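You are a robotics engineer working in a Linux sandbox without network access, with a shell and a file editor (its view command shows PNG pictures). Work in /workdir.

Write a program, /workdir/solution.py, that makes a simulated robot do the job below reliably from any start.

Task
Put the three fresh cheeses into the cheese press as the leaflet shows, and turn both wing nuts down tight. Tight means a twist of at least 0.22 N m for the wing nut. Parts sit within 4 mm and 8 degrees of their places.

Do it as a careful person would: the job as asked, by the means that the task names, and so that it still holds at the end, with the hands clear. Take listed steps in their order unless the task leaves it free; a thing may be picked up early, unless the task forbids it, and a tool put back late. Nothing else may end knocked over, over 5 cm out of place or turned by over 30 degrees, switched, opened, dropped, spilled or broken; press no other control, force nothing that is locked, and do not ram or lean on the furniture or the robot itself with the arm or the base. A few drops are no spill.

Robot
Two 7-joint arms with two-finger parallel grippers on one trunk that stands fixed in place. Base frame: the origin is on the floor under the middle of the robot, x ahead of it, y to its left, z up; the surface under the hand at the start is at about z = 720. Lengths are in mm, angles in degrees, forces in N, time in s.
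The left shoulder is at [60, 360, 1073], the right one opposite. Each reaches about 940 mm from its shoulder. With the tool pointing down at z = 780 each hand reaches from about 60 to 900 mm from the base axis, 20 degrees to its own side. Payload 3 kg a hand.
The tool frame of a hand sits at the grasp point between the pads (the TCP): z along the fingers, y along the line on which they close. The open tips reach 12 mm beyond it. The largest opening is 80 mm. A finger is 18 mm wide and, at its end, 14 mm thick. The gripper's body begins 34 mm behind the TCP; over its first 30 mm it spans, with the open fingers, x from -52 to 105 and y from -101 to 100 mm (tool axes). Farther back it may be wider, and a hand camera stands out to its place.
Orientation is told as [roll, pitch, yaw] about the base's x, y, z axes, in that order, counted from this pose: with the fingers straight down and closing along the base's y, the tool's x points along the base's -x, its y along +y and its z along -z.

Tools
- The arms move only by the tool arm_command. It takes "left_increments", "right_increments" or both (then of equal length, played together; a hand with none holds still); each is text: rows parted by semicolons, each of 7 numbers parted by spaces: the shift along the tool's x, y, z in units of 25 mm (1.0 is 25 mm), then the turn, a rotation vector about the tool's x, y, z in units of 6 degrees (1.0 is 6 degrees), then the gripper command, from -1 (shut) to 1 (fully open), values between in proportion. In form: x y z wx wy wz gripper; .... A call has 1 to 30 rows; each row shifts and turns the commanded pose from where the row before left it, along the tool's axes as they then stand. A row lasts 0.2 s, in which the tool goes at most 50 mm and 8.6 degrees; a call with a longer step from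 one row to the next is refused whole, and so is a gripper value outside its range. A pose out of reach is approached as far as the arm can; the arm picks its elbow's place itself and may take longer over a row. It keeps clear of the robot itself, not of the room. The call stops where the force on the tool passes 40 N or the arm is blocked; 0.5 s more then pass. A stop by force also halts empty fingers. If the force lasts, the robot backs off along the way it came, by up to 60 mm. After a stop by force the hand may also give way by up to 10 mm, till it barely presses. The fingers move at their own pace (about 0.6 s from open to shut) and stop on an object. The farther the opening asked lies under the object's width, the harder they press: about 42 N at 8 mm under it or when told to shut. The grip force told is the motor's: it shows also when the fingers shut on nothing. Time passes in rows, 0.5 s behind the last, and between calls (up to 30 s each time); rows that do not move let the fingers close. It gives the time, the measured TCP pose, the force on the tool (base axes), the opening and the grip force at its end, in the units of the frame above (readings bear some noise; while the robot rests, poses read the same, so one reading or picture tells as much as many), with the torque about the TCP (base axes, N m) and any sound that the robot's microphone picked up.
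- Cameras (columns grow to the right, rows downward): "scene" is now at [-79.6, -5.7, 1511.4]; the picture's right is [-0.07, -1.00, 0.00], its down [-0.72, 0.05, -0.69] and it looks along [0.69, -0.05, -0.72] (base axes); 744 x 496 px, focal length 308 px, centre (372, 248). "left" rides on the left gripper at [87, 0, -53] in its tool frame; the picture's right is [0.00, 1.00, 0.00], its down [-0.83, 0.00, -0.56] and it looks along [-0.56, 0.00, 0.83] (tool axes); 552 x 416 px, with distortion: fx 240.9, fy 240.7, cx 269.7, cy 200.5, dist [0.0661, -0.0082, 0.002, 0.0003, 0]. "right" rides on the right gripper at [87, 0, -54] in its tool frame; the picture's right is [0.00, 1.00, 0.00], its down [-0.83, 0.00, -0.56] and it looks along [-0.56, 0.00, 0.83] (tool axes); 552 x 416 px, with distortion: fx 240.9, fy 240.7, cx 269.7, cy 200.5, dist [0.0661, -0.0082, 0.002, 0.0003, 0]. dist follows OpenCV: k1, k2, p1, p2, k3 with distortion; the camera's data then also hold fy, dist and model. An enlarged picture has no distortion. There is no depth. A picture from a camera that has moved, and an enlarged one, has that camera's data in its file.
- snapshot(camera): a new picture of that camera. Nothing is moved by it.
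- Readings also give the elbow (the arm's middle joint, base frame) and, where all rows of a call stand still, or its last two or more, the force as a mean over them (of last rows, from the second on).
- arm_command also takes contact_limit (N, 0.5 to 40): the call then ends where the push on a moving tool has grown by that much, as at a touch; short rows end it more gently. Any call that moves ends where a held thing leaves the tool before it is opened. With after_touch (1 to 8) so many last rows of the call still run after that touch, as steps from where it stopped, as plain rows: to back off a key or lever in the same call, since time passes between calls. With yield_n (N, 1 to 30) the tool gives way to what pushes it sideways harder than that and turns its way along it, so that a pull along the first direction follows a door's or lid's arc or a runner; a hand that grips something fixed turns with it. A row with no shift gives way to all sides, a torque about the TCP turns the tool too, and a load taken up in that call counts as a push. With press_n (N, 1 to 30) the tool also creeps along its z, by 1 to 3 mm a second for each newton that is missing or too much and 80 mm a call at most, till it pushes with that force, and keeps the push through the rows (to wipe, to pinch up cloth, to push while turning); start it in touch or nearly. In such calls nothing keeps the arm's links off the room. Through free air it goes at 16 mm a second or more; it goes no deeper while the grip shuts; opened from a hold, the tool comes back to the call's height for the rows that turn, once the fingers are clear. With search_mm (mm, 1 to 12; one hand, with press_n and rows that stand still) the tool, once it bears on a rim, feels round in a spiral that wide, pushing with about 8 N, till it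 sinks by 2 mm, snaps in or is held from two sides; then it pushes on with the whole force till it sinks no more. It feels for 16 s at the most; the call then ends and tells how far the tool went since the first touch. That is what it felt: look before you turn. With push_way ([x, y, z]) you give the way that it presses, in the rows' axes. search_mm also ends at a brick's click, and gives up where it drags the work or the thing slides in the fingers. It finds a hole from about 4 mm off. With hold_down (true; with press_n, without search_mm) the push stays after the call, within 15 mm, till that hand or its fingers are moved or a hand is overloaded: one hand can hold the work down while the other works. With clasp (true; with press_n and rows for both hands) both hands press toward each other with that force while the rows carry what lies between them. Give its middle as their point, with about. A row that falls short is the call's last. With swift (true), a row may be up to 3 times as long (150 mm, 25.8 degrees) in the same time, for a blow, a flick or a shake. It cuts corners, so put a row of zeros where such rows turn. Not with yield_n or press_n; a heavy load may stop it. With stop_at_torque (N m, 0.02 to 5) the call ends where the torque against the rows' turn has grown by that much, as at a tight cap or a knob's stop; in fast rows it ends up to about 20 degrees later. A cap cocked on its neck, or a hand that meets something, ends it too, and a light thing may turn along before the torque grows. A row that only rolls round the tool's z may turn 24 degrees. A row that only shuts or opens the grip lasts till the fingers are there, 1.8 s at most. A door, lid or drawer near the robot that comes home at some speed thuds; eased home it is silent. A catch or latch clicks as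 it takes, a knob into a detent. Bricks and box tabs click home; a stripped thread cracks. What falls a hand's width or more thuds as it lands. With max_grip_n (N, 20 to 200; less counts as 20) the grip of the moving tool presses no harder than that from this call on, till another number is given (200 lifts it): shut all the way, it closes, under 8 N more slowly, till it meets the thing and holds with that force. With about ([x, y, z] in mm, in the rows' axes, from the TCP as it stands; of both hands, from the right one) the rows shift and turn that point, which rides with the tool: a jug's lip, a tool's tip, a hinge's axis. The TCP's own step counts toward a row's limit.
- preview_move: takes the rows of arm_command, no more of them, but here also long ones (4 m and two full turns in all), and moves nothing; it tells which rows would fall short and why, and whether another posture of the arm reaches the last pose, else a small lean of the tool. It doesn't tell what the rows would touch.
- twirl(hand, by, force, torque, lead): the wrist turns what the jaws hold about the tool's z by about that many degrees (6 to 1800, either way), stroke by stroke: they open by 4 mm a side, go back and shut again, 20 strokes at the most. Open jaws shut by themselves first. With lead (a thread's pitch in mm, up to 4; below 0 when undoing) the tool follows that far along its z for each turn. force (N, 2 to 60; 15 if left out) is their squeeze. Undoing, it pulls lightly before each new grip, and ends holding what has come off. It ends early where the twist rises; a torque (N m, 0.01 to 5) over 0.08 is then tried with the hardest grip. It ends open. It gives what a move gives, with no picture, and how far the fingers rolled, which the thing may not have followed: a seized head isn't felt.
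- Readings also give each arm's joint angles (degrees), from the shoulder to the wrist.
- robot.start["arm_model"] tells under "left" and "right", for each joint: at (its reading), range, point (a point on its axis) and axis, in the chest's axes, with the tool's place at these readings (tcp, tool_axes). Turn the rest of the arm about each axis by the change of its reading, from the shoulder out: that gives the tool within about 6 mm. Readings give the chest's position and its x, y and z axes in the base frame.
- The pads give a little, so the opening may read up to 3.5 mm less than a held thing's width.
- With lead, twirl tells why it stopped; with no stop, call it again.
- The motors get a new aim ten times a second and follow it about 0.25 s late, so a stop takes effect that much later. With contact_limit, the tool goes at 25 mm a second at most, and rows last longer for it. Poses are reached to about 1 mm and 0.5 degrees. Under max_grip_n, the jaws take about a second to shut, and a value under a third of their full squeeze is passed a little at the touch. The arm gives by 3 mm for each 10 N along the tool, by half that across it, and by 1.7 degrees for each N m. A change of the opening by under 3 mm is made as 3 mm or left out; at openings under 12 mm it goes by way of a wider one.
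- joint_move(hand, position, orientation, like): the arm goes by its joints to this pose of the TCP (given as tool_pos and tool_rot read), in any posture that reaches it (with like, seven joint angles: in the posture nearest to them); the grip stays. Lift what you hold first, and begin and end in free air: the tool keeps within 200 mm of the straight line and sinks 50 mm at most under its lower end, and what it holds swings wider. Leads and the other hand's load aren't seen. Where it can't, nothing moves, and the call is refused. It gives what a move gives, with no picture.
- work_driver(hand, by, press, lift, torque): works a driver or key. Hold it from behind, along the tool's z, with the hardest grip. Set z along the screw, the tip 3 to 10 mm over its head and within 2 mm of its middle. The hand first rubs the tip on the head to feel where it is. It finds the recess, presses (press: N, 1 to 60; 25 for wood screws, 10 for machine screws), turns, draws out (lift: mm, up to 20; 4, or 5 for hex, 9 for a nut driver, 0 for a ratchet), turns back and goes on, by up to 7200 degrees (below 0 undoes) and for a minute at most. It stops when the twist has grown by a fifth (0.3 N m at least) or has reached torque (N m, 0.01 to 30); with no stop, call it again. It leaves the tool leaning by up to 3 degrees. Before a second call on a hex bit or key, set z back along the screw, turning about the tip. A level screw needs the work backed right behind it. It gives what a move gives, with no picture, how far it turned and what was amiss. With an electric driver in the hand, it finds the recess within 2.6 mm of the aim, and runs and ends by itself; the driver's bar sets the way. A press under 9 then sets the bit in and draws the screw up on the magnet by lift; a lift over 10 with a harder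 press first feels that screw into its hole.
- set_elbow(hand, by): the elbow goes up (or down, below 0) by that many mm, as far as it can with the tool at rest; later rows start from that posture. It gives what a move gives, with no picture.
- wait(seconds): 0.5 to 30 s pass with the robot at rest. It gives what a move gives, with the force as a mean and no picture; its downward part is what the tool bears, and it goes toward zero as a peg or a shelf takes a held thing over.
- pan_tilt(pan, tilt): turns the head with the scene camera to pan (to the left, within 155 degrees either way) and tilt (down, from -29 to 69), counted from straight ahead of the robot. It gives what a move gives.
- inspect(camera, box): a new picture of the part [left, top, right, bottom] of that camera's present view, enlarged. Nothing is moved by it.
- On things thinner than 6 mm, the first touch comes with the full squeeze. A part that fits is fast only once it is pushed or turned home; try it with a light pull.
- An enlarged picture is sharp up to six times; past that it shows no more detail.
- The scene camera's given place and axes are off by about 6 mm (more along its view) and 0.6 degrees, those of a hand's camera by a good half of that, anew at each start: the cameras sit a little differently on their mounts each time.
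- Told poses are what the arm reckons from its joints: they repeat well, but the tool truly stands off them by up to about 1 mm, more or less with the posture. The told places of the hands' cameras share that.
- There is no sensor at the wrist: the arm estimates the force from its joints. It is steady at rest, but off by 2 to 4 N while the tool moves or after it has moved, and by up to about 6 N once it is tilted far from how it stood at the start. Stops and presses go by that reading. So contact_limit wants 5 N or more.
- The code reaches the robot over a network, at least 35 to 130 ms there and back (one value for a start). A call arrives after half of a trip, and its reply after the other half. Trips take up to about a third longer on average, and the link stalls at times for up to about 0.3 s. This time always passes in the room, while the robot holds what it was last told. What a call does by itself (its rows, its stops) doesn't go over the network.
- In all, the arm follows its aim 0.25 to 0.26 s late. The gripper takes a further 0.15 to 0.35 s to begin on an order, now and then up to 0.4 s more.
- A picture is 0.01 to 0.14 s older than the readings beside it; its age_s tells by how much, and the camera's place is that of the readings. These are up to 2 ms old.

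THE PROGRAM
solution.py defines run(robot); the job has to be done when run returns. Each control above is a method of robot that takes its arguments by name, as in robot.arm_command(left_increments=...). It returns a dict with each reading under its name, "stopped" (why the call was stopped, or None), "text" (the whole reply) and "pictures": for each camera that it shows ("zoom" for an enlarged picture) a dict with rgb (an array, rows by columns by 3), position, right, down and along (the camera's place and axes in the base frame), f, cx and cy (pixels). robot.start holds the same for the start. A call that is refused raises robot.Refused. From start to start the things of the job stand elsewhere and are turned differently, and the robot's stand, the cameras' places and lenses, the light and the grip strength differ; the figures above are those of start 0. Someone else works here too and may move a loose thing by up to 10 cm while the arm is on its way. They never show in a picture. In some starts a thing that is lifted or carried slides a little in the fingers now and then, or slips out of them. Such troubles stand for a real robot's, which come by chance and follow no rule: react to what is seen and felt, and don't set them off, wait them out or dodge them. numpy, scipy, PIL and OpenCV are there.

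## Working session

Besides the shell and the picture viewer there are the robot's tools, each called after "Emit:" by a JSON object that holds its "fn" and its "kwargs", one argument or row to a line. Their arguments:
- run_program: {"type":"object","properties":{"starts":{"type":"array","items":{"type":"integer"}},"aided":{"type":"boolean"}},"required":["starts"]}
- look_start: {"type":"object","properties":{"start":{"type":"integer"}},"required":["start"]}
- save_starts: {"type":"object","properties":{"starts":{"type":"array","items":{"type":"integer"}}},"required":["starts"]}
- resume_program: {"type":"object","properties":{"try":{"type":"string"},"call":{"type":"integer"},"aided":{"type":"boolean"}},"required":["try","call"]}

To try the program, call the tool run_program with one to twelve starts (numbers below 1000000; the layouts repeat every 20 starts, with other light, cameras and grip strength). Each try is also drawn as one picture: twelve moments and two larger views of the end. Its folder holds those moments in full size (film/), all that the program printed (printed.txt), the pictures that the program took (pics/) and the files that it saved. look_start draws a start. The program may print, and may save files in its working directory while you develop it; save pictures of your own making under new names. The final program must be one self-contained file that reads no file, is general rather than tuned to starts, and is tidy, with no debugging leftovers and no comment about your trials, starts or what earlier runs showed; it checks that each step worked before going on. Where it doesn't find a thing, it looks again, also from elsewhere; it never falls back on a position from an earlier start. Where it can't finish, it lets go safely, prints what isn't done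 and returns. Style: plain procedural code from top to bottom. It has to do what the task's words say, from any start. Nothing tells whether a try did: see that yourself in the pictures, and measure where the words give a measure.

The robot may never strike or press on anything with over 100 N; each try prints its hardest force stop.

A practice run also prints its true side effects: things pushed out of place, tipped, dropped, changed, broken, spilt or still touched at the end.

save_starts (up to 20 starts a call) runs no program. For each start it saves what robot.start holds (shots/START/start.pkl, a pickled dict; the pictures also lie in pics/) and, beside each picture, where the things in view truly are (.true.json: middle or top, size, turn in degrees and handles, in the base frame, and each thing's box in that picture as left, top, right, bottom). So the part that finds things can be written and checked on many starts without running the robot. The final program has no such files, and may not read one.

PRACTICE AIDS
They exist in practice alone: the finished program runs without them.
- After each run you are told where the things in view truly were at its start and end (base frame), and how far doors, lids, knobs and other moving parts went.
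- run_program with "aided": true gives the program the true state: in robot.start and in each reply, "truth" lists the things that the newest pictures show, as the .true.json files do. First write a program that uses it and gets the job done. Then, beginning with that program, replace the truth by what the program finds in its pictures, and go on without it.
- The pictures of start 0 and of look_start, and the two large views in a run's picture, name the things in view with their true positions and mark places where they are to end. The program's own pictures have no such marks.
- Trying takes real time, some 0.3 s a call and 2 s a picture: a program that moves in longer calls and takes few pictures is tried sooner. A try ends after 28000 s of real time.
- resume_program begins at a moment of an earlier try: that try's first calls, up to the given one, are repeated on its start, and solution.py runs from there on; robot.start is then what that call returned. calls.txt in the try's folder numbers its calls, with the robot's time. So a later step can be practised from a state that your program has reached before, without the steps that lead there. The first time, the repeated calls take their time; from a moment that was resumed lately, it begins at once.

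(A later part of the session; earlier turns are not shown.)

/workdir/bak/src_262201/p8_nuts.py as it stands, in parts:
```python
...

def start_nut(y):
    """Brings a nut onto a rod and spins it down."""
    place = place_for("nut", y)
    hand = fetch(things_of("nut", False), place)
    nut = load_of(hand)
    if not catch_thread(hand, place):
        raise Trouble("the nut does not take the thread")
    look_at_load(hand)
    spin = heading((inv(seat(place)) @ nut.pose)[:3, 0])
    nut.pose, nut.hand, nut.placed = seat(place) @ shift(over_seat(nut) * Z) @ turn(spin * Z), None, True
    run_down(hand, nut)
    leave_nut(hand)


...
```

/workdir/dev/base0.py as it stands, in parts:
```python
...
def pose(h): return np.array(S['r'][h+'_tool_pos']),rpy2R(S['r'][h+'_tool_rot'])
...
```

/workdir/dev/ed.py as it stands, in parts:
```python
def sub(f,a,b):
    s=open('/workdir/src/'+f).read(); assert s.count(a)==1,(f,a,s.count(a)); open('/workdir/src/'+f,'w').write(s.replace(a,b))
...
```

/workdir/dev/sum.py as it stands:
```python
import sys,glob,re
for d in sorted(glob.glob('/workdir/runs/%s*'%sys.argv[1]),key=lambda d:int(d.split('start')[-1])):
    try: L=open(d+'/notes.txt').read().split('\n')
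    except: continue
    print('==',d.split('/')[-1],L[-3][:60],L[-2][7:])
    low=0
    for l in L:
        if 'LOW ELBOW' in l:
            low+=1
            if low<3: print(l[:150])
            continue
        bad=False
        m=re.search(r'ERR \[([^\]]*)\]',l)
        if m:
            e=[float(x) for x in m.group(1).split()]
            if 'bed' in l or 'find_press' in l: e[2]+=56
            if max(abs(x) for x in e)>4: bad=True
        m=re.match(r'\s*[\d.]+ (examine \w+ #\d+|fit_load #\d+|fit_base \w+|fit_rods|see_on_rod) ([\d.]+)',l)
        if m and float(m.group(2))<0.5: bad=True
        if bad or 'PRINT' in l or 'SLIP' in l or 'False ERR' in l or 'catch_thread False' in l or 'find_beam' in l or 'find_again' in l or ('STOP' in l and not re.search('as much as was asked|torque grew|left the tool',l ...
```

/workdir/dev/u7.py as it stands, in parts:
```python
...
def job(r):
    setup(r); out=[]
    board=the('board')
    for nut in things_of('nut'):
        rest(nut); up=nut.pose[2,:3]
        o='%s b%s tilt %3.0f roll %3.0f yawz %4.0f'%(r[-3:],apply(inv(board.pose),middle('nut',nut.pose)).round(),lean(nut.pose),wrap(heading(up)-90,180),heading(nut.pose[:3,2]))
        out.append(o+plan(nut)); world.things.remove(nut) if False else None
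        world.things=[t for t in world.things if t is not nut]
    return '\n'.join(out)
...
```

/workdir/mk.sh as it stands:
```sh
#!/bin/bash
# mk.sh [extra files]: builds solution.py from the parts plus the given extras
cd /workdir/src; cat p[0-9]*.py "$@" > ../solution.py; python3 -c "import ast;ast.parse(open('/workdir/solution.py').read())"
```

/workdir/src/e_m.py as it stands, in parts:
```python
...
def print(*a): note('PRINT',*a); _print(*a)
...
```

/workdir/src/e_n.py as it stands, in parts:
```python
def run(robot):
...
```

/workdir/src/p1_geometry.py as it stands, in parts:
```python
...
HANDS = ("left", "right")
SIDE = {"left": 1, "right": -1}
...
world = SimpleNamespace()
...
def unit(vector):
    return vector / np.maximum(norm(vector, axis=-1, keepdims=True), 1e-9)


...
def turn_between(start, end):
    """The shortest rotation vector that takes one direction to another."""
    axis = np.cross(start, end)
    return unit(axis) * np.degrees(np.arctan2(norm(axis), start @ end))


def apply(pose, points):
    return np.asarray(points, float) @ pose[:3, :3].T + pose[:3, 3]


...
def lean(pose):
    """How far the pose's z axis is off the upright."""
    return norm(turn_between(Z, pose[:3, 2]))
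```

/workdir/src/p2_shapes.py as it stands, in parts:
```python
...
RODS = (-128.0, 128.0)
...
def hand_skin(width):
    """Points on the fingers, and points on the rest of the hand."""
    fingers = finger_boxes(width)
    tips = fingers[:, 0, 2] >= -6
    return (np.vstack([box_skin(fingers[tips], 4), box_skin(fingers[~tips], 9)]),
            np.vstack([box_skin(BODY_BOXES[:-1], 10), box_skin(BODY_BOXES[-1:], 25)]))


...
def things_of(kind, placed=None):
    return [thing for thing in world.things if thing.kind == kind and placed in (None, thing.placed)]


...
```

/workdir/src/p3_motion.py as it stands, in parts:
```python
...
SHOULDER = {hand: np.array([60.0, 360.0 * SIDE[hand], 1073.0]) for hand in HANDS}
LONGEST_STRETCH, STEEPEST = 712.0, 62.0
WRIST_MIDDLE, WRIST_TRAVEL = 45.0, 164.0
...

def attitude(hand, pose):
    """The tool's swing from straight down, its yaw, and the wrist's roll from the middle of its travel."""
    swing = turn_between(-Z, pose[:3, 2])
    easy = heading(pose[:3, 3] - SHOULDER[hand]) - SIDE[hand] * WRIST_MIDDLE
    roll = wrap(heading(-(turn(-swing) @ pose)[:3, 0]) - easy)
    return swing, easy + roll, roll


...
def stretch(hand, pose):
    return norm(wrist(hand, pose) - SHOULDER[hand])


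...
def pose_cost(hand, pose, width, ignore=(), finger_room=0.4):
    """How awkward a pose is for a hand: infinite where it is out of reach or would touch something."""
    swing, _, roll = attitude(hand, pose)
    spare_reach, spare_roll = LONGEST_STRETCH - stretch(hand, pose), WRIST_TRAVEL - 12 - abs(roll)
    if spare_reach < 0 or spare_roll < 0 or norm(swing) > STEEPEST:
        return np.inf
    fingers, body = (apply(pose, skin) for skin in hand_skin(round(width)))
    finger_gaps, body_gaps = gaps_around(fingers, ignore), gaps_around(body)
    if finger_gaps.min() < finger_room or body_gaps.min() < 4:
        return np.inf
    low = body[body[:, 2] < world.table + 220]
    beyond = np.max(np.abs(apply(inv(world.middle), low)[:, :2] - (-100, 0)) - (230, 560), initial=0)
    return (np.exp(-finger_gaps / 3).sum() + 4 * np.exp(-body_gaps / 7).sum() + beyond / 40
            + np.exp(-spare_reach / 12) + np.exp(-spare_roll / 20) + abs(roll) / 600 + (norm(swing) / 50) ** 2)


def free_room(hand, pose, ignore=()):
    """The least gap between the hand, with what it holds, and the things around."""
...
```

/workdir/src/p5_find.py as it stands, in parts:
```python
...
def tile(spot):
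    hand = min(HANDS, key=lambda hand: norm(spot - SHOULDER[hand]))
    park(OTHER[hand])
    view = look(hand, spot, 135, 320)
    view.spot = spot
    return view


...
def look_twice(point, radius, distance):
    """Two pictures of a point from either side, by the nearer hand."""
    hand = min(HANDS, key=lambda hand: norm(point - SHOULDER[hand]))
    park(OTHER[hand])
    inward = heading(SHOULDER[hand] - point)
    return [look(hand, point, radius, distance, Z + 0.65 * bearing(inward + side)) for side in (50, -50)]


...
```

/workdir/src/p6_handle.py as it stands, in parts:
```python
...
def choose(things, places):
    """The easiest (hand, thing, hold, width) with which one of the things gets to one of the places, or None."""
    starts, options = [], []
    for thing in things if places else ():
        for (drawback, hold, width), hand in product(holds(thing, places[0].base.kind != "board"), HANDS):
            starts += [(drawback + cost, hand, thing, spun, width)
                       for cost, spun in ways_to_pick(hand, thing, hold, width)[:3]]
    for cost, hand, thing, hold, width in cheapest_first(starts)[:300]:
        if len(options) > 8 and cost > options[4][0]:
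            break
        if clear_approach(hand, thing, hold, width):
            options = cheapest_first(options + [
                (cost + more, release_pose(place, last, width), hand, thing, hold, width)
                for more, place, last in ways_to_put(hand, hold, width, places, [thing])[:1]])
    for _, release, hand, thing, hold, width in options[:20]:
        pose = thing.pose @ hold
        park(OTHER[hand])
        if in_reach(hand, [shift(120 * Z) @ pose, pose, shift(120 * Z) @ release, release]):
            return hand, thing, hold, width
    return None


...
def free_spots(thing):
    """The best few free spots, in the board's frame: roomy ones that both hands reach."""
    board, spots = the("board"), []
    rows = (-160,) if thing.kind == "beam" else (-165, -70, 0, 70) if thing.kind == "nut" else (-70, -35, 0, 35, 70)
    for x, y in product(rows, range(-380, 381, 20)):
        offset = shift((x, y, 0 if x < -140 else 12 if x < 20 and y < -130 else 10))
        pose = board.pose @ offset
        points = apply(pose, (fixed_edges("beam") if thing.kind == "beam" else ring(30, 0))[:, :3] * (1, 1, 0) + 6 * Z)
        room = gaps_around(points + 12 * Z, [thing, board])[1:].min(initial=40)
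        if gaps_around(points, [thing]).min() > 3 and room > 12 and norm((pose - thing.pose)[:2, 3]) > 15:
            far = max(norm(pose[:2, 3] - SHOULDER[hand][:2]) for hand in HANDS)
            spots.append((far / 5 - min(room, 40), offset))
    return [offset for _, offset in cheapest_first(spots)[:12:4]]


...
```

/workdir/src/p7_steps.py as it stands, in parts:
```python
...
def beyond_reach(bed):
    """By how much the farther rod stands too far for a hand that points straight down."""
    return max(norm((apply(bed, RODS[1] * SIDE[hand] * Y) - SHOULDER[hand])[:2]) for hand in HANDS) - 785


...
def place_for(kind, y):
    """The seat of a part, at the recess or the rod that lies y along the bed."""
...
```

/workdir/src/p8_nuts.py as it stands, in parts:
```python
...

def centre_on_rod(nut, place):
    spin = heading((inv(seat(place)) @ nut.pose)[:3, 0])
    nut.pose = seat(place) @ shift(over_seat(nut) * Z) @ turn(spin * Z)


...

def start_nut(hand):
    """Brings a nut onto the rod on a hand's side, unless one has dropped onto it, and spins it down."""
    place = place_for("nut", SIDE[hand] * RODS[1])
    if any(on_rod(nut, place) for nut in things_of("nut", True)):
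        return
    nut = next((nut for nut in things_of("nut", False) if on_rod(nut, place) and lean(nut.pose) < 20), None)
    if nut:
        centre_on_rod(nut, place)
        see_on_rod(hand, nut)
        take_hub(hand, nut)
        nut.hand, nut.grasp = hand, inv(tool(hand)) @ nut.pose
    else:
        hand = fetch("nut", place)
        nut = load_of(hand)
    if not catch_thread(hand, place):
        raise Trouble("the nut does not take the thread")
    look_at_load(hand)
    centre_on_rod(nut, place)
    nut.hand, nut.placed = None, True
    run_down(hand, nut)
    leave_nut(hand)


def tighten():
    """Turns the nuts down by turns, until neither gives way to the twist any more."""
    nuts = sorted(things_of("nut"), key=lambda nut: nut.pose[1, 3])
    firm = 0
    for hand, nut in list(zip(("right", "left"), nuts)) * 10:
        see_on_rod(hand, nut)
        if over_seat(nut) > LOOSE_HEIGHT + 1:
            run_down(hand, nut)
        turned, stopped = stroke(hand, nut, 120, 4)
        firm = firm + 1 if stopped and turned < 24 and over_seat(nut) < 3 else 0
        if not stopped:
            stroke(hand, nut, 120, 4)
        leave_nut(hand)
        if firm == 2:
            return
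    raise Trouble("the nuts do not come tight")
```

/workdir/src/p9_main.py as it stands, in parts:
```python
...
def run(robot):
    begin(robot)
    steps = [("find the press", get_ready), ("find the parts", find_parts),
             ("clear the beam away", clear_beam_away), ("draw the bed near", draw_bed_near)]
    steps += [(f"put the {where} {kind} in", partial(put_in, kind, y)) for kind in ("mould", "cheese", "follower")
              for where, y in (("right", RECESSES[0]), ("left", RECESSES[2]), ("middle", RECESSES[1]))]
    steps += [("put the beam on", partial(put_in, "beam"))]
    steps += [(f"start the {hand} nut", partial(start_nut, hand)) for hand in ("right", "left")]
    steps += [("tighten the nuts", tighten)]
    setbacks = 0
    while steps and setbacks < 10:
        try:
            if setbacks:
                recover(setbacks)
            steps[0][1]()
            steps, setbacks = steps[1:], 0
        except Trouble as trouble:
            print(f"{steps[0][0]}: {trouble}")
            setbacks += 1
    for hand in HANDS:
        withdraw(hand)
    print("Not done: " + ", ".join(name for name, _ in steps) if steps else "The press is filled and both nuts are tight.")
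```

```bash
cd /workdir; python3 dev/sum.py 033 | cut -c1-170 | grep -v "no nut can"; for s in 108 118; do echo == $s; grep -v " real \|SAVE\|line_up\|none" runs/033_start$s/notes.txt | cut -c1-150 | head -48; done
```

```text
== 033_start103  330.6 cpu 46 calls 211 pics 53 real 548
== 033_start105  349.7 cpu 51 calls 212 pics 53 real 609
== 033_start106  783.5 cpu 144 calls 455 pics 104 real 1071
 177.3   SLIP left nut rows 28 from [552.   6. 785.] at [553.   4. 784.] to [557. -13. 747.] F 0.0 
 177.3 PRINT the nut has slipped out of the left hand
 190.4 find_again nut missing []
 398.6   SLIP right nut rows 6 from [557.  49. 740.] at [557.  48. 790.] to [557.  49. 790.] F 18.1 
 398.6 PRINT the nut has slipped out of the right hand
 411.0 find_again nut missing []
 499.5   SLIP right nut rows 18 from [ 722. -176.  801.] at [ 691. -135.  845.] to [556.  46. 750.] F 0.1 
 499.5 PRINT the nut has slipped out of the right hand
 528.0 find_again nut missing []
== 033_start108  441.2 cpu 95 calls 264 pics 63 real 756
 176.2   SLIP left nut rows 6 from [558.  -8. 735.] at [557.  -7. 783.] to [558.  -8. 785.] F 0.0 
 176.2 PRINT the nut has slipped out of the left hand
 188.8 find_again nut missing []
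 243.6 PRINT the fingers have missed the nut
 255.0 find_again nut missing []
== 033_start110 1489.6 cpu 392 calls 919 pics 204 real 1868
 178.8 PRINT the fingers have missed the nut
 193.9 find_again nut missing []
 644.3 PRINT a nut is not where it was
 657.1 find_again nut missing []
== 033_start111  490.9 cpu 98 calls 297 pics 71 real 827
 321.1   SLIP left nut rows 33 from [540.  -2. 785.] at [541.  68. 844.] to [542.  99. 747.] F 0.1 
 321.1 PRINT the nut has slipped out of the left hand
 334.6 find_again nut missing []
 377.3   SLIP right nut rows 35 from [567.  -0. 784.] at [562.  14. 845.] to [543.  79. 749.] F 30.0 
 377.3 PRINT the nut has slipped out of the right hand
 389.1 find_again nut missing []
== 033_start113  552.8 cpu 132 calls 321 pics 77 real 928
== 033_start118  757.9 cpu 226 calls 387 pics 89 real 1071
== 108
  35.4 find_press ERR [ -0.6   1.  -56. ] tilt 0.0/0 beam ERR [-0.9 -0.6 -0. ] tilt 0.0/0 beyond -24
  68.4 survey missing []
  98.7 examine nut #23 0.78 d [-1.3  1.6  2.7] [ 0.4  0.2 -2. ] ERR [-0.8  1.1 -0. ] tilt 89.8/90
  98.7 choose ->('board', 90) right nut at [ 694. -382.  741.] lean 90 hold [-3. 14.  6.] 90 w 11 sw -8,-4 roll -109 cpu 32
 107.9 examine nut #25 0.72 d [-0.2 -0.8  0. ] [0.1 0.2 0.3] ERR [-1.1  0.4 -0. ] tilt 90.0/90
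 109.4 examine nut #26 0.72 d [0.2 0.2 0. ] [0.1 0.3 0.5] ERR [-1.   0.7 -0.1] tilt 90.2/90
 118.5 grip 10.5 29.9
 120.2 fit_load #27 0.70 d [ 0.9 -3.4  0.4] [2.4 2.6 1.4] ERR [-0.5  0.6  0.9] tilt 91.5/90
 126.8 fit_load #28 0.76 d [-0.8 -0.2  0.3] [ 0.1 -1.4 -0.6] ERR [-1.2  0.1  0.2] tilt 91.2/89
 138.2 examine nut #29 0.80 d [ 0.2 -2.6  0.2] [18.6 -0.9 -2.1] ERR [-0.9  0.5  0.5] tilt 91.0/90
 157.3 choose ->('board', 0) left nut at [572.  -8. 730.] lean 91 hold [-2.  5. 14.] 67 w 40 sw -1,-24 roll 81 cpu 48
 163.8 examine nut #31 0.75 d [-0.2 -0.3 -0. ] [0.  0.  0.1] ERR [-1.1  0.1  0.4] tilt 90.9/90
 165.3 examine nut #32 0.75 d [-0.4  0.2 -0.1] [ 0.2  0.1 -0.2] ERR [-1.5  0.3  0.4] tilt 90.8/90
 174.4 grip 39.3 31.6
 176.2   STOP arm_command stopped in row 6 (left hand): the held thing left the tool; the commanded pose is now the measured one
 176.2   SLIP left nut rows 6 from [558.  -8. 735.] at [557.  -7. 783.] to [558.  -8. 785.] F 0.0 
 176.2 PRINT the nut has slipped out of the left hand
 188.8 find_again nut missing []
 203.7 examine nut #34 0.70 d [-0.7 -0.2 -2.4] [ 1.1 -0.1  0.8] ERR [-1.7 -0.6  1. ] tilt 90.4/90
 203.7 choose ->('board', 0) left nut at [563.   6. 730.] lean 90 hold [ 1.  4. 16.] 67 w 40 sw -2,-23 roll 75 cpu 70
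 228.7 examine nut #36 0.75 d [-1.2 -0.  -0. ] [-0.1 -0.1 -0.7] ERR [-2.8 -0.5  1. ] tilt 90.4/90
 230.1 examine nut #37 0.74 d [-0.5  0.3 -0. ] [ 0.1 -0.1 -0.5] ERR [-3.3 -0.1  0.9] tilt 90.6/90
 238.4   STOP arm_command stopped in row 1 (left hand): the held thing left the tool; the commanded pose is now the measured one
 243.6 PRINT the fingers have missed the nut
 255.0 find_again nut missing []
 267.9 examine nut #39 0.80 d [-1.8  0.5  6.1] [-10.1  -4.1  -1.6] ERR [-0.9  0.9  0. ] tilt 90.2/90
 267.9 choose ->('board', 90) right nut at [ 719. -298.  741.] lean 90 hold [ 3. 14.  6.] 90 w 11 sw -6,-5 roll 78 cpu 76
 279.3 examine nut #41 0.75 d [-0.2  0.  -0. ] [-0.3 -0.   0.5] ERR [-1.1  0.9  0. ] tilt 90.0/90
 280.7 examine nut #42 0.77 d [ 0.2 -0.1 -0. ] [-0.1  0.2 -0.2] ERR [-0.9  0.8  0. ] tilt 89.9/90
 289.9 grip 10.5 31.1
 291.6 fit_load #43 0.71 d [ 0.1 -1.3 -0.4] [ 2.6  0.5 -2.7] ERR [-1.2  1.6 -0.6] tilt 91.1/89
 296.2 fit_load #44 0.77 d [ 0.1 -0.6 -0.6] [1.  0.3 0.3] ERR [-0.6  2.  -0.3] tilt 89.3/89
 306.7 examine nut #45 0.76 d [-2.2 -4.3 -0.4] [15.4 -9.1 -2.2] ERR [-1.2  0.6  0. ] tilt 90.3/90
 325.7 choose ->('board', 0) left nut at [570. -73. 729.] lean 90 hold [-2.  5. 14.] 67 w 40 sw -12,-20 roll 55 cpu 91
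 332.4 examine nut #47 0.79 d [-0.2 -0.2  0. ] [-0.1 -0.1 -0.2] ERR [-1.4  0.5  0. ] tilt 90.4/90
 333.9 examine nut #48 0.74 d [ 0.1 -0.1  0.1] [ 0.2 -0.3  0.4] ERR [-1.4  0.3  0.1] tilt 90.6/90
 343.0 grip 39.3 32.6
 344.8 fit_load #49 0.83 d [-0.7 -0.3  0.1] [0.1 0.2 0.5] ERR [-1.1 -0.4  0.6] tilt 90.2/90
 352.6 fit_load #50 0.80 d [-1.1  0.9 -1.5] [-1.5 -0.4  0.4] ERR [-1.7  1.9 -0.1] tilt 23.3/23
 374.7 examine nut #51 0.83 d [-0.9 -0.4 -2.8] [ 15.9 -20.6  72.1] ERR [-1.1  0.4  1.1] tilt 0.4/0
 374.7 choose ->('bed', 0) right nut at [ 567. -146.  721.] lean 0 hold [ 0.  0. 15.] 180 w 17 sw 0,-0 roll -16 cpu 92
 379.9 examine nut #53 0.79 d [ 0.3 -0.1 -0. ] [-0.1  0.  -0.8] ERR [-0.8  0.3  1.1] tilt 0.3/0
 381.3 examine nut #54 0.76 d [-0.3 -0.3 -0. ] [-0.1 -0.  -0.2] ERR [-1.1  0.1  1.1] tilt 0.3/0
 390.2 grip 16.2 31.9
 392.0 fit_load #55 0.74 d [-0.2  0.3 -0.8] [-0.  -0.1  0.2] ERR [-1.6  0.5  0.2] tilt 0.4/0
 392.0 GOT NUT ERR [-1.6  0.5  0.2] tilt 0.4/0
 395.0 fit_load #56 0.74 d [ 0.1  0.6 -0.2] [-0.1  0.   0. ] ERR [-1.4  1.2  0.1] tilt 0.3/1
 413.3 examine nut #57 0.70 d [ -0.7  -0.1 -14.9] [  67.2 -161.1    0.4] ERR [-1.3 -0.4  1.4] tilt 0.2/0
== 118
  38.0 find_press ERR [ -0.   -0.4 -56. ] tilt 0.0/0 beam ERR [-0.2 -0.1 -0. ] tilt 0.0/0 beyond 10
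  71.1 survey missing []
 101.2 examine nut #23 0.81 d [ 0.4 -0.3 -4.7] [1.9 7.7 2.2] ERR [-0.8 -0.6 -0.3] tilt 90.0/90
 101.2 choose ->('board', 0) right nut at [ 680. -608.  729.] lean 90 hold [-2.  6. 15.] 55 w 40 sw -34,-9 roll 81 cpu 31
 112.3 examine nut #25 0.79 d [0.4 0.3 0.1] [-0.3  0.  -1.2] ERR [-0.1 -0.2 -0.3] tilt 90.3/90
 113.7 examine nut #26 0.75 d [ 0.   0.1 -0. ] [0.1 0.2 0.3] ERR [-0.2 -0.1 -0.3] tilt 90.1/90
 122.6 grip 38.8 37.2
 124.4 fit_load #27 0.80 d [-0.3  1.  -0.3] [-0.1  0.3 -0.4] ERR [-0.   0.6  0. ] tilt 90.2/90
 131.3 fit_load #28 0.84 d [-0.2 -0.4  0.1] [-0.6 -0.1 -0.9] ERR [ 0.3 -0.   0.4] tilt 23.8/24
 144.8 examine nut #29 0.84 d [-3.5  0.6 -3.6] [ 15.9 -20.   74.5] ERR [ 0.3 -0.2  0.2] tilt 0.4/0
 144.8 choose ->('bed', 0) right nut at [539.  -6. 720.] lean 0 hold [ 0.  0. 15.] 180 w 17 sw -0,0 roll -28 cpu 33
 149.6 examine nut #31 0.81 d [-0.2  0.1 -0. ] [ 0.1 -0.1  0.2] ERR [ 0.1 -0.1  0.2] tilt 0.2/0
 151.1 examine nut #32 0.79 d [ 0.2 -0.1 -0. ] [-0.1 -0.1  0. ] ERR [ 0.3 -0.2  0.2] tilt 0.2/0
 160.0 grip 16.0 36.4
 161.7 fit_load #33 0.73 d [-0.1  0.2  0.1] [ 0.3 -0.2 -0. ] ERR [-0.3 -0.  -0.2] tilt 0.2/0
 161.7 GOT NUT ERR [-0.3 -0.  -0.2] tilt 0.2/0
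 165.6 fit_load #34 0.79 d [ 0.1 -0.6  0. ] [-0.1 -0.1  0.3] ERR [ 0.2 -0.5  0.6] tilt 0.2/0
 186.8 examine nut #35 0.77 d [-1.   0.6 -6.8] [-16.   50.3   7.2] ERR [0.1 0.3 0.2] tilt 90.5/91
 186.8 choose ->('board', 90) right nut at [ 828. -486.  729.] lean 90 hold [-5. 15.  8.] 82 w 11 sw 9,-1 roll -32 cpu 36
 194.8 examine nut #37 0.74 d [-0.1 -0.5  0. ] [ 0.1  0.6 -0.6] ERR [-0.1 -0.3  0.2] tilt 90.5/91
 196.2 examine nut #38 0.75 d [-0.3  0.   0. ] [ 0.1 -0.   0.2] ERR [-0.4 -0.2  0.2] tilt 90.7/91
 205.0 grip 10.2 37.0
 206.7 fit_load #39 0.75 d [-0.6 -0.3  0.9] [ 5.1 -0.9 -2.2] ERR [-0.6 -0.   0.2] tilt 95.8/96
 213.6 fit_load #40 0.70 d [-0.6  0.   0.3] [ 0.5 -0.5  0.8] ERR [-0.8  0.4  0.5] tilt 90.9/90
 215.8   STOP arm_command stopped in row 6 (right hand): the force on the tool changed by as much as was asked; the commanded pose now l
 228.9 examine nut #41 0.87 d [-0.8  2.3 -0.8] [-16.2  -9.5  -0.1] ERR [-0.3 -0.3 -0.3] tilt 90.2/90
 228.9 choose ->('board', 0) right nut at [548.  -1. 729.] lean 90 hold [ 2.  5. 14.] 67 w 40 sw 12,-20 roll -52 cpu 48
 244.8 examine nut #43 0.85 d [ 0.3 -0.  -0.1] [-0.1  0.2  0. ] ERR [-0.  -0.4 -0.3] tilt 89.9/90
 246.3 examine nut #44 0.83 d [0.7 0.7 0.1] [ 0.1  0.1 -0. ] ERR [ 0.6  0.3 -0.2] tilt 89.9/90
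 252.6   STOP arm_command stopped in row 12 (right hand): the force on the tool changed by as much as was asked; the commanded pose now 
 255.5 grip 39.0 36.1
 257.2 fit_load #45 0.82 d [-1.1 -0.7  0.2] [ 0. -0. -0.] ERR [-0.5  0.1  0.8] tilt 90.0/90
 264.2 fit_load #46 0.82 d [0.  0.5 0.4] [-0.4 -0.4  0.1] ERR [-0.3  0.6  1. ] tilt 23.5/24
 286.5 examine nut #47 0.65 d [-2.6 -1.1 -1.8] [-15.7 -20.1 -72.1] ERR [-0.6  0.1  2.1] tilt 0.5/0
 318.2 choose ->('board', 0) right nut at [540.  72. 722.] lean 0 hold [-0.  2. 20.] 180 w 40 sw 0,0 roll -70 cpu 76
 325.0 examine nut #49 0.77 d [-0.5 -0.2 -0. ] [ 0.1 -0.3 -0.2] ERR [-1.1 -0.2  2.1] tilt 0.2/0
 326.6 examine nut #50 0.69 d [-0.4 -0.1 -0.1] [ 0.1 -0.3  0.3] ERR [-1.6 -0.3  2. ] tilt 0.2/0
 335.5 grip 40.5 36.6
 337.3 fit_load #51 0.82 d [ 2.1 -0.1 -1.5] [-1.4 -0.8 -0.8] ERR [ 0.3 -0.7  0.3] tilt 1.6/1
 338.9 fit_load #52 0.83 d [-0.2 -0.2  0.3] [0.5 0.2 1.1] ERR [-0.7 -0.3 -0.1] tilt 0.5/0
 358.1 examine nut #53 0.65 d [-1.7  0.2  1.5] [ -0.6   0.5 -75.8] ERR [-1.6 -0.6  1.5] tilt 0.7/0
 390.6 choose ->('board', 0) right nut at [541.  93. 721.] lean 1 hold [-0.  2. 20.] 180 w 40 sw -0,1 roll -74 cpu 105
 397.6 examine nut #55 0.78 d [ 0.4 -0.2 -0. ] [ 0.  -0.4 -0. ] ERR [-1.2 -0.8  1.4] tilt 0.3/0
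 399.1 examine nut #56 0.77 d [-0.1 -0.1 -0.1] [ 0.1 -0.3 -0.1] ERR [-1.4 -0.9  1.4] tilt 0.1/0
 408.3 grip 40.5 36.7
 410.0 fit_load #57 0.83 d [ 1.   0.1 -0.7] [-1.1 -0.7 -0.1] ERR [ 0.   0.  -0.2] tilt 1.4/1
 413.0 fit_load #58 0.84 d [ 0.3 -0.2 -0.2] [ 0.1 -0.   0.2] ERR [-0.1 -0.7 -0.3] tilt 0.2/1
 432.9 examine nut #59 0.65 d [-1.2 -0.2  1. ] [ -0.1   0.6 -74.4] ERR [-1.3 -0.   1. ] tilt 0.6/0
```

```bash
cd /workdir/dev; cat > u10.py <<'E'
exec(open('u7.py').read().split("if __name__")[0])
import cProfile,pstats
r=[k for k in F if k.endswith('113')][0]
cProfile.run('print(job(r))','/tmp/prof')
pstats.Stats('/tmp/prof').sort_stats('cumtime').print_stats(18)
E
OMP_NUM_THREADS=1 python3 u10.py | cut -c1-150
```

```text
113 b[-134. -300.    9.] tilt  97 roll  -4 yawz   98 | r w11 sw 8 g7.4 o2.7 >90 | r w40 sw23 g3.3 o6.3 >24 FINAL r w17 sw180 g3.0 o7.1 60s
113 b[  90. -408.   20.] tilt  87 roll  -9 yawz   72 | r w11 sw 3 g11.0 o2.2 >90 | r w40 sw23 g3.3 o6.3 >24 FINAL r w17 sw180 g3.0 o7.1 66s
Sat Dec 26 22:51:51 2026    /tmp/prof

         115450466 function calls (113192790 primitive calls) in 126.484 seconds

   Ordered by: cumulative time
   List reduced from 234 to 18 due to restriction <18>

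   ncalls  tottime  percall  cumtime  percall filename:lineno(function)
        1    0.000    0.000  126.484  126.484 {built-in method builtins.exec}
        1    0.000    0.000  126.484  126.484 <string>:1(<module>)
        1    0.000    0.000  126.484  126.484 <string>:36(job)
        2    0.001    0.000  126.475   63.237 <string>:24(plan)
       12    0.079    0.007  123.791   10.316 /workdir/src/p6_handle.py:111(choose)
2242526/28238    0.863    0.000  114.900    0.004 {built-in method builtins.sorted}
     7874    0.008    0.000  114.899    0.015 /workdir/src/p6_handle.py:20(cheapest_first)
    24734    0.257    0.000  114.868    0.005 /workdir/src/p6_handle.py:21(<genexpr>)
      850    0.488    0.001  102.717    0.121 /workdir/src/p6_handle.py:92(ways_to_put)
   179218    0.157    0.000  100.200    0.001 /workdir/src/p6_handle.py:95(<genexpr>)
   178368    0.604    0.000  100.043    0.001 /workdir/src/p6_handle.py:82(put_cost)
   194062    0.846    0.000   91.621    0.000 /workdir/src/p3_motion.py:129(pose_cost)
    58162   10.212    0.000   54.786    0.001 /workdir/src/p3_motion.py:115(gaps_around)
   744878    4.494    0.000   46.786    0.000 /workdir/src/p1_geometry.py:55(turn_between)
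   356754    0.494    0.000   24.310    0.000 /workdir/src/p1_geometry.py:77(lean)
```

```bash
cd /workdir/dev && python3 - <<'E'
from ed import *
sub('p1_geometry.py','''    axis = np.cross(start, end)
    return unit(axis) * np.degrees(np.arctan2(norm(axis), start @ end))''','''    (a, b, c), (x, y, z) = start, end
    axis = np.array([b * z - c * y, c * x - a * z, a * y - b * x])
    sine = np.sqrt(axis @ axis)
    return axis * (np.degrees(np.arctan2(sine, start @ end)) / max(sine, 1e-9))''')
sub('p1_geometry.py','''    return norm(turn_between(Z, pose[:3, 2]))''','''    return np.degrees(np.arctan2(np.hypot(pose[0, 2], pose[1, 2]), pose[2, 2]))''')
sub('p3_motion.py','''    swing, _, roll = attitude(hand, pose)
    spare_reach, spare_roll = LONGEST_STRETCH - stretch(hand, pose), WRIST_TRAVEL - 12 - abs(roll)
    if spare_reach < 0 or spare_roll < 0 or norm(swing) > STEEPEST:
        return np.inf
    fingers, body = (apply(pose, skin) for skin in hand_skin(round(width)))
''','''    swing = 180 - lean(pose)
    if swing > STEEPEST:
        return np.inf
    fingers, body = (apply(pose, skin) for skin in hand_skin(round(width)))
    if min(fingers[:, 2].min() - finger_room, body[:, 2].min() - 4) < world.table:
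        return np.inf
    roll = attitude(hand, pose)[2]
    spare_reach, spare_roll = LONGEST_STRETCH - stretch(hand, pose), WRIST_TRAVEL - 12 - abs(roll)
    if spare_reach < 0 or spare_roll < 0:
        return np.inf
''')
sub('p3_motion.py','(norm(swing) / 50) ** 2)\n\n\ndef free_room','(swing / 50) ** 2)\n\n\ndef free_room')
sub('p6_handle.py','''        if len(options) > 8 and cost > options[4][0]:
            break
        if clear_approach''','''        if len(options) < 16 and clear_approach''')
sub('p6_handle.py','in options[:20]:','in options:')
sub('p6_handle.py','(-165, -70, 0, 70) if','(-150, -70, 0, 70) if')
# nearer hand
sub('p3_motion.py','def attitude(hand, pose):','''def nearer_hand(point):
    return min(HANDS, key=lambda hand: norm(point - SHOULDER[hand]))


def attitude(hand, pose):''')
sub('p5_find.py','min(HANDS, key=lambda hand: norm(spot - SHOULDER[hand]))','nearer_hand(spot)')
sub('p5_find.py','min(HANDS, key=lambda hand: norm(point - SHOULDER[hand]))','nearer_hand(point)')
sub('p7_steps.py','''    return max(norm((apply(bed, RODS[1] * SIDE[hand] * Y) - SHOULDER[hand])[:2]) for hand in HANDS) - 785''',
'''    rods = [apply(bed, y * Y) for y in RODS]
    return max(norm((rod - SHOULDER[nearer_hand(rod)])[:2]) for rod in rods) - 785''')
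sub('p8_nuts.py','def start_nut(hand):','def start_nut(y):')
sub('p8_nuts.py','''    """Brings a nut onto the rod on a hand's side, unless one has dropped onto it, and spins it down."""
    place = place_for("nut", SIDE[hand] * RODS[1])''','''    """Brings a nut onto a rod, unless one has dropped onto it, and spins it down."""
    place = place_for("nut", y)''')
sub('p8_nuts.py','''    if nut:
        centre_on_rod(nut, place)
''','''    if nut:
        hand = nearer_hand(nut.pose[:3, 3])
        centre_on_rod(nut, place)
''')
sub('p8_nuts.py','''    nuts = sorted(things_of("nut"), key=lambda nut: nut.pose[1, 3])
    firm = 0
    for hand, nut in list(zip(("right", "left"), nuts)) * 10:
''','''    firm = 0
    for nut in sorted(things_of("nut"), key=lambda nut: nut.pose[1, 3]) * 10:
        hand = nearer_hand(nut.pose[:3, 3])
''')
sub('p9_main.py','''[(f"start the {hand} nut", partial(start_nut, hand)) for hand in ("right", "left")]''','''[(f"start the {where} nut", partial(start_nut, y)) for where, y in zip(("right", "left"), RODS)]''')
E
sed -i 's/world.things.remove(nut) if False else None//' u7.py; export OMP_NUM_THREADS=1; time python3 u7.py | cut -c1-170
```

```text
007 b[ -65. -433.   15.] tilt  89 roll -11 yawz   92 | r w40 sw34 g1.2 o5.9 >24 FINAL r w17 sw 0 g3.0 o7.1 4s
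007 b[-124. -288.   16.] tilt  98 roll -10 yawz   91 | r w40 sw43 g0.7 o5.8 >24 FINAL r w17 sw 0 g3.0 o7.1 2s
101 b[  83. -395.   19.] tilt  89 roll  -0 yawz  -12 | r w40 sw 1 g4.3 o6.2 >90 | l w40 sw23 g2.3 o6.3 >24 FINAL r w17 sw 0 g3.0 o7.1 8s
101 b[ 124. -263.   12.] tilt  90 roll  -2 yawz   -7 | r w40 sw25 g7.4 o6.2 >90 | r w40 sw23 g3.3 o6.3 >24 FINAL r w17 sw 0 g3.0 o7.1 8s
102 b[  94. -395.   19.] tilt  88 roll  15 yawz  148 | r w40 sw21 g1.3 o5.9 >24 FINAL r w17 sw 0 g3.0 o7.1 3s
102 b[  94. -323.   19.] tilt  88 roll  -7 yawz   73 | r w40 sw21 g3.5 o5.9 >24 FINAL r w17 sw 0 g3.0 o7.1 6s
103 b[ 127. -395.   10.] tilt  93 roll   1 yawz  169 | r w40 sw26 g1.7 o6.3 >24 FINAL r w17 sw 0 g3.0 o7.1 2s
103 b[  97. -209.   19.] tilt  89 roll  17 yawz   35 | r w11 sw 3 g12.1 o1.4 >90 | r w40 sw23 g3.4 o6.2 >24 FINAL r w17 sw 0 g3.0 o7.1 6s
104 b[  13. -273.   19.] tilt  89 roll   5 yawz  -74 | r w40 sw22 g2.6 o6.2 >24 FINAL r w17 sw 0 g3.0 o7.1 4s
104 b[-134. -413.    9.] tilt  95 roll   9 yawz    5 | r w40 sw40 g3.4 o5.9 >24 FINAL r w17 sw 0 g3.0 o7.1 3s
105 b[ -18. -363.   21.] tilt  88 roll -16 yawz  -21 | r w40 sw21 g0.8 o5.8 >24 FINAL r w17 sw 0 g3.0 o7.1 4s
105 b[ 122. -312.   10.] tilt 100 roll -18 yawz   99 | r w11 sw 3 g3.3 o2.5 >90 | l w40 sw23 g3.4 o6.2 >24 FINAL r w17 sw 0 g3.0 o7.1 5s
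106 b[  70. -443.    9.] tilt  91 roll  -3 yawz -115 | r w40 sw24 g1.1 o6.1 >24 FINAL r w17 sw 0 g3.0 o7.1 1s
106 b[-120. -314.   15.] tilt  92 roll  -8 yawz   31 | r w11 sw 8 g2.9 o2.7 >90 | l w40 sw23 g3.3 o6.3 >24 FINAL r w17 sw 0 g3.0 o7.1 7s
107 b[   6. -218.   18.] tilt 122 roll   0 yawz   -5 | r w40 sw 7 g1.6 o6.2 >90 | r w40 sw23 g3.3 o6.3 >24 FINAL r w17 sw 0 g3.0 o7.1 7s
107 b[  -1. -429.   13.] tilt  86 roll  -9 yawz   64 | r w40 sw32 g1.3 o5.9 >24 FINAL r w17 sw 0 g3.0 o7.1 2s
108 b[ -33. -357.   21.] tilt  91 roll  19 yawz   26 | r w11 sw19 g8.2 o2.7 >90 | r w40 sw23 g3.3 o6.3 >24 FINAL r w17 sw 0 g3.0 o7.1 7s
108 b[ -24. -283.   21.] tilt  96 roll  -9 yawz -138 | r w40 sw29 g1.8 o5.9 >24 FINAL r w17 sw 0 g3.0 o7.1 3s
109 b[ 106. -360.   19.] tilt  89 roll  17 yawz  140 | r w40 sw44 g2.2 o5.4 >24 FINAL r w17 sw 0 g3.0 o7.1 2s
109 b[  53. -412.   19.] tilt  90 roll  13 yawz   88 | r w40 sw35 g2.9 o5.6 >24 FINAL r w17 sw 0 g3.0 o7.1 4s
110 b[ -78. -445.   10.] tilt  93 roll  23 yawz -138 | r w11 sw13 g3.5 o2.2 >90 | l w40 sw23 g3.3 o6.3 >24 FINAL r w17 sw 0 g3.0 o7.1 5s
110 b[  89. -196.   19.] tilt  92 roll  -8 yawz -130 | r w40 sw25 g0.7 o5.8 >24 FINAL r w17 sw 0 g3.0 o7.1 2s
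111 b[   0. -419.   19.] tilt  90 roll  24 yawz -128 | r w40 sw26 g2.6 o5.7 >24 FINAL r w17 sw 0 g3.0 o7.1 2s
111 b[ 124. -227.   18.] tilt  90 roll  17 yawz  114 | r w11 sw19 g9.5 o4.1 >90 | r w40 sw23 g3.3 o6.3 >24 FINAL r w17 sw 0 g3.0 o7.1 7s
112 b[  -2. -304.   19.] tilt 103 roll   1 yawz  125 | r w40 sw48 g3.1 o6.2 >24 FINAL r w17 sw 0 g3.0 o7.1 4s
112 b[-108. -442.   10.] tilt  87 roll  14 yawz  113 | r w40 sw42 g0.6 o6.0 >24 FINAL r w17 sw 0 g3.0 o7.1 1s
113 b[-134. -300.    9.] tilt  97 roll  -4 yawz   98 | r w11 sw 8 g7.4 o2.7 >90 | r w40 sw23 g3.3 o6.3 >24 FINAL r w17 sw 0 g3.0 o7.1 7s
113 b[  90. -408.   20.] tilt  87 roll  -9 yawz   72 | r w11 sw 3 g11.0 o2.2 >90 | r w40 sw23 g3.3 o6.3 >24 FINAL r w17 sw 0 g3.0 o7.1 9s
114 b[  75. -315.   19.] tilt  93 roll  12 yawz  -54 | r w11 sw 3 g5.1 o2.2 >90 | r w40 sw23 g2.3 o6.3 >24 FINAL r w17 sw 0 g3.0 o7.1 8s
114 b[-109. -337.   22.] tilt   6 roll -41 yawz   79 FINAL r w17 sw 6 g0.7 o7.1 0s
115 b[   3. -380.   19.] tilt  92 roll  15 yawz  144 | r w40 sw37 g1.3 o5.9 >24 FINAL r w17 sw 0 g3.0 o7.1 2s
115 b[ 105. -209.   19.] tilt  91 roll -18 yawz -142 | r w11 sw 9 g8.4 o0.8 >90 | l w40 sw23 g3.3 o6.3 >24 FINAL r w17 sw 0 g3.0 o7.1 6s
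116 b[ 121. -312.    9.] tilt  96 roll -18 yawz  167 | r w11 sw 6 g0.5 o1.4 >90 | l w40 sw23 g2.3 o6.3 >24 FINAL r w17 sw 0 g3.0 o7.1 5s
116 b[ -40. -454.    9.] tilt  91 roll   6 yawz   81 | r w40 sw36 g4.2 o6.0 >24 FINAL r w17 sw 0 g3.0 o7.1 4s
117 b[-126. -292.    9.] tilt  97 roll  18 yawz  110 | r w11 sw19 g5.4 o2.7 >90 | r w40 sw23 g3.3 o6.3 >24 FINAL r w17 sw 0 g3.0 o7.1 6s
117 b[ -39. -343.   21.] tilt  95 roll   4 yawz -164 | r w40 sw28 g2.8 o6.1 >24 FINAL r w17 sw 0 g3.0 o7.1 3s
118 b[ -29. -450.    9.] tilt  91 roll   0 yawz  105 | r w40 sw36 g4.8 o6.2 >24 FINAL r w17 sw 0 g3.0 o7.1 2s
118 b[ 121. -352.   12.] tilt  93 roll  21 yawz  -87 | r w11 sw 3 g6.4 o1.4 >90 | r w40 sw23 g2.3 o6.3 >24 FINAL r w17 sw 0 g3.0 o7.1 4s
119 b[ -67. -216.   21.] tilt  92 roll  16 yawz  155 | r w40 sw25 g0.5 o5.6 >24 FINAL r w17 sw 0 g3.0 o7.1 3s
119 b[   3. -212.   19.] tilt  95 roll  -6 yawz -163 | r w40 sw28 g2.7 o5.7 >24 FINAL r w17 sw 0 g3.0 o7.1 3s
real	1m29.883s
user	2m55.292s
sys	0m0.147s
```

```bash
cd /workdir; ./mk.sh dbg.py e_m.py; python3 -m pyflakes solution.py 2>/dev/null | head
```

```text
(no output)
```

Emit:
{"fn": "run_program", "kwargs": {
  "starts": [44,50,55,42],
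  "aided": true
}}

```text
start 44: the program ran to its end; ended at 946 s after 609 calls; force stops 0; side effects: none; picture: runs/034_start44/film.png
truly, at the start (base frame, mm): press bed middle [820.0, -90.0, 802.0], turned -90.0 degrees; cheese mould middle [699.0, 136.0, 761.0], turned -179.0 degrees; fresh cheese middle [700.0, -286.0, 752.0], turned 36.0 degrees; wooden follower middle [638.0, 38.0, 746.0], turned -2.0 degrees; cheese mould middle [795.0, 159.0, 761.0], turned 125.0 degrees; fresh cheese middle [798.0, -530.0, 746.0], turned -32.0 degrees; wooden follower middle [901.0, 153.0, 747.0], turned -51.0 degrees; cheese mould middle [745.0, 359.0, 756.0], turned 12.0 degrees; fresh cheese middle [712.0, -369.0, 752.0], turned 22.0 degrees; wooden follower middle [832.0, 345.0, 748.0], turned 34.0 degrees; press beam middle [698.0, -90.0, 751.0], turned -90.0 degrees; wing nut middle [636.0, -504.0, 729.0], turned 95.0 degrees; wing nut middle [783.0, -363.0, 739.0], turned 16.0 degrees
truly, at the end (base frame, mm): press bed middle [795.0, -71.0, 802.0], turned -81.0 degrees; cheese mould middle [807.0, -148.0, 787.0], turned 145.0 degrees; fresh cheese middle [808.0, -149.0, 780.0], turned 117.0 degrees; wooden follower middle [807.0, -149.0, 821.0], turned 98.0 degrees; cheese mould middle [795.0, -70.0, 787.0], turned 156.0 degrees; wooden follower middle [795.0, -70.0, 821.0], turned 17.0 degrees; cheese mould middle [784.0, 5.0, 787.0], turned -89.0 degrees; fresh cheese middle [785.0, 4.0, 780.0], turned 34.0 degrees; wooden follower middle [784.0, 5.0, 821.0], turned -45.0 degrees; press beam middle [606.0, -197.0, 729.0], turned -84.0 degrees; wing nut middle [636.0, -504.0, 729.0], turned 95.0 degrees; wing nut middle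 [780.0, -364.0, 739.0], turned 16.0 degrees; wrapped cheese middle [645.0, -770.0, 740.0], turned -94.0 degrees
put the left mould in: the mould has slipped out of the left hand
put the middle follower in: the mould is not where it was
put the beam on: the beam has slipped out of the right hand
put the beam on: a beam is not where it was
put the beam on: the beam is not in sight
put the beam on: the beam is not in sight
put the beam on: the beam is not in sight
put the beam on: the beam is not in sight
put the beam on: the beam is not in sight
put the beam on: the beam is not in sight
put the beam on: the beam is not in sight
put the beam on: the beam is not in sight
Not done: put the beam on, start the right nut, start the left nut, tighten the nuts

start 50: the program ran to its end; ended at 1583 s after 967 calls; force stops 0; side effects: none; picture: runs/034_start50/film.png
truly, at the start (base frame, mm): press bed middle [816.0, -109.0, 802.0], turned -92.0 degrees; cheese mould middle [779.0, 199.0, 761.0], turned 3.0 degrees; fresh cheese middle [754.0, -328.0, 752.0], turned -89.0 degrees; wooden follower middle [693.0, 200.0, 751.0], turned -7.0 degrees; cheese mould middle [910.0, 147.0, 756.0], turned 178.0 degrees; fresh cheese middle [745.0, -417.0, 752.0], turned -172.0 degrees; wooden follower middle [908.0, 293.0, 747.0], turned 21.0 degrees; cheese mould middle [721.0, 316.0, 761.0], turned 26.0 degrees; fresh cheese middle [665.0, -461.0, 752.0], turned 169.0 degrees; wooden follower middle [639.0, 122.0, 746.0], turned -4.0 degrees; press beam middle [694.0, -105.0, 751.0], turned -92.0 degrees; wing nut middle [674.0, -549.0, 729.0], turned -46.0 degrees; wing nut middle [849.0, -306.0, 739.0], turned -40.0 degrees; draining board middle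 [766.0, -107.0, 731.0], turned -92.0 degrees
truly, at the end (base frame, mm): press bed middle [794.0, -83.0, 802.0], turned -84.0 degrees; cheese mould middle [787.0, -6.0, 787.0], turned 4.0 degrees; fresh cheese middle [793.0, -84.0, 780.0], turned -62.0 degrees; wooden follower middle [788.0, -6.0, 821.0], turned 1.0 degrees; cheese mould middle [794.0, -84.0, 787.0], turned -122.0 degrees; wooden follower middle [795.0, -84.0, 821.0], turned 23.0 degrees; cheese mould middle [802.0, -160.0, 787.0], turned -75.0 degrees; wooden follower middle [802.0, -160.0, 820.0], turned 45.0 degrees; press beam middle [795.0, -84.0, 850.0], turned -84.0 degrees; wing nut middle [806.0, -210.0, 870.0], turned 96.0 degrees; wing nut middle [781.0, 45.0, 871.0], turned -118.0 degrees; wrapped cheese middle [645.0, -770.0, 740.0], turned -94.0 degrees
start the left nut: the left hand does not get to its place
The press is filled and both nuts are tight.

start 55: the program ran to its end; ended at 1826 s after 1218 calls; force stops 0; side effects: press follower on the floor; picture: runs/034_start55/film.png
truly, at the start (base frame, mm): press bed middle [778.0, 6.0, 802.0], turned -90.0 degrees; cheese mould middle [637.0, 212.0, 761.0], turned -66.0 degrees; fresh cheese middle [581.0, -208.0, 746.0], turned -84.0 degrees; wooden follower middle [778.0, 221.0, 751.0], turned -90.0 degrees; cheese mould middle [671.0, 329.0, 761.0], turned -145.0 degrees; fresh cheese middle [643.0, -290.0, 752.0], turned -156.0 degrees; wooden follower middle [818.0, 301.0, 751.0], turned -108.0 degrees; cheese mould middle [644.0, 457.0, 756.0], turned -116.0 degrees; fresh cheese middle [624.0, -407.0, 752.0], turned -50.0 degrees; wooden follower middle [779.0, 417.0, 751.0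], turned -157.0 degrees; press beam middle [656.0, 6.0, 751.0], turned -90.0 degrees; wing nut middle [731.0, -373.0, 739.0], turned -126.0 degrees; wing nut middle [832.0, -202.0, 739.0], turned -53.0 degrees; draining board middle [728.0, 6.0, 731.0], turned -90.0 degrees
truly, at the end (base frame, mm): press bed middle [778.0, 6.0, 802.0], turned -90.0 degrees; cheese mould middle [779.0, 5.0, 787.0], turned -50.0 degrees; fresh cheese middle [780.0, 5.0, 780.0], turned 123.0 degrees; wooden follower middle [779.0, 85.0, 821.0], turned 1.0 degrees; cheese mould middle [779.0, -73.0, 787.0], turned -137.0 degrees; wooden follower middle [779.0, -74.0, 821.0], turned -172.0 degrees; cheese mould middle [779.0, 84.0, 787.0], turned 150.0 degrees; wooden follower middle [856.0, 1357.0, 19.0], turned 162.0 degrees; press beam middle [566.0, 63.0, 729.0], turned -90.0 degrees; wing nut middle [731.0, -373.0, 739.0], turned -126.0 degrees; wing nut middle [832.0, -202.0, 739.0], turned -53.0 degrees; wrapped cheese middle [595.0, -670.0, 740.0], turned -94.0 degrees; pasta box middle [690.0, -690.0, 750.0], turned -87.0 degrees
put the right mould in: the mould has slipped out of the right hand
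put the middle mould in: a mould is not where it was
put the right follower in: the follower has slipped out of the left hand
put the right follower in: a follower is not in sight
put the right follower in: a follower is not in sight
put the right follower in: a follower is not in sight
put the right follower in: a follower is not in sight
put the middle follower in: a follower is not where it was
put the middle follower in: a follower is not in sight
put the middle follower in: a follower is not where it was
put the middle follower in: a follower is not where it was
put the middle follower in: a follower is not in sight
put the middle follower in: the right hand does not get to its place
put the middle follower in: the right hand does not get to its place
put the middle follower in: the right hand does not get to its place
put the middle follower in: the right hand does not get to its place
put the middle follower in: the right hand does not get to its place
Not done: put the middle follower in, put the beam on, start the right nut, start the left nut, tighten the nuts

start 42: the program ran to its end; ended at 1287 s after 886 calls; force stops 0; side effects: none; picture: runs/034_start42/film.png
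truly, at the start (base frame, mm): press bed middle [769.0, -72.0, 802.0], turned -88.0 degrees; cheese mould middle [669.0, 162.0, 761.0], turned 19.0 degrees; fresh cheese middle [629.0, -332.0, 752.0], turned -170.0 degrees; wooden follower middle [774.0, 121.0, 751.0], turned -3.0 degrees; cheese mould middle [840.0, 321.0, 757.0], turned 6.0 degrees; fresh cheese middle [722.0, -363.0, 752.0], turned -86.0 degrees; wooden follower middle [645.0, 378.0, 741.0], turned 26.0 degrees; cheese mould middle [671.0, 259.0, 761.0], turned 164.0 degrees; fresh cheese middle [797.0, -290.0, 750.0], turned 97.0 degrees; wooden follower middle [777.0, 242.0, 751.0], turned -14.0 degrees; press beam middle [647.0, -76.0, 751.0], turned -88.0 degrees; wing nut middle [822.0, -394.0, 739.0], turned 162.0 degrees; wing nut middle [825.0, -467.0, 739.0], turned -120.0 degrees; draining board middle [719.0, -74.0, 731.0], turned -88.0 degrees
truly, at the end (base frame, mm): press bed middle [768.0, -73.0, 802.0], turned -89.0 degrees; cheese mould middle [771.0, -150.0, 787.0], turned -79.0 degrees; wooden follower middle [769.0, -73.0, 821.0], turned -2.0 degrees; cheese mould middle [769.0, -73.0, 787.0], turned -43.0 degrees; fresh cheese middle [771.0, -149.0, 780.0], turned -66.0 degrees; wooden follower middle [771.0, -150.0, 821.0], turned -134.0 degrees; cheese mould middle [766.0, 5.0, 787.0], turned 81.0 degrees; fresh cheese middle [769.0, -73.0, 780.0], turned 161.0 degrees; wooden follower middle [765.0, 5.0, 821.0], turned 51.0 degrees; press beam middle [769.0, -73.0, 851.0], turned -89.0 degrees; wing nut middle [770.0, -201.0, 872.0], turned 116.0 degrees; wing nut middle [589.0, -180.0, 731.0], turned -14.0 degrees; wrapped cheese middle [595.0, -720.0, 740.0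], turned -94.0 degrees; pasta box middle [690.0, -740.0, 750.0], turned -87.0 degrees
put the right cheese in: the cheese has slipped out of the right hand
start the right nut: the nut has slipped out of the right hand
start the right nut: no nut can be brought to its place
start the right nut: the nut has slipped out of the right hand
start the right nut: the nut has slipped out of the right hand
start the right nut: no nut can be brought to its place
start the left nut: no nut can be brought to its place
start the left nut: no nut can be brought to its place
start the left nut: no nut can be brought to its place
start the left nut: no nut can be brought to its place
start the left nut: no nut can be brought to its place
start the left nut: no nut can be brought to its place
start the left nut: no nut can be brought to its place
start the left nut: no nut can be brought to its place
start the left nut: no nut can be brought to its place
start the left nut: no nut can be brought to its place
Not done: start the left nut, tighten the nuts
```

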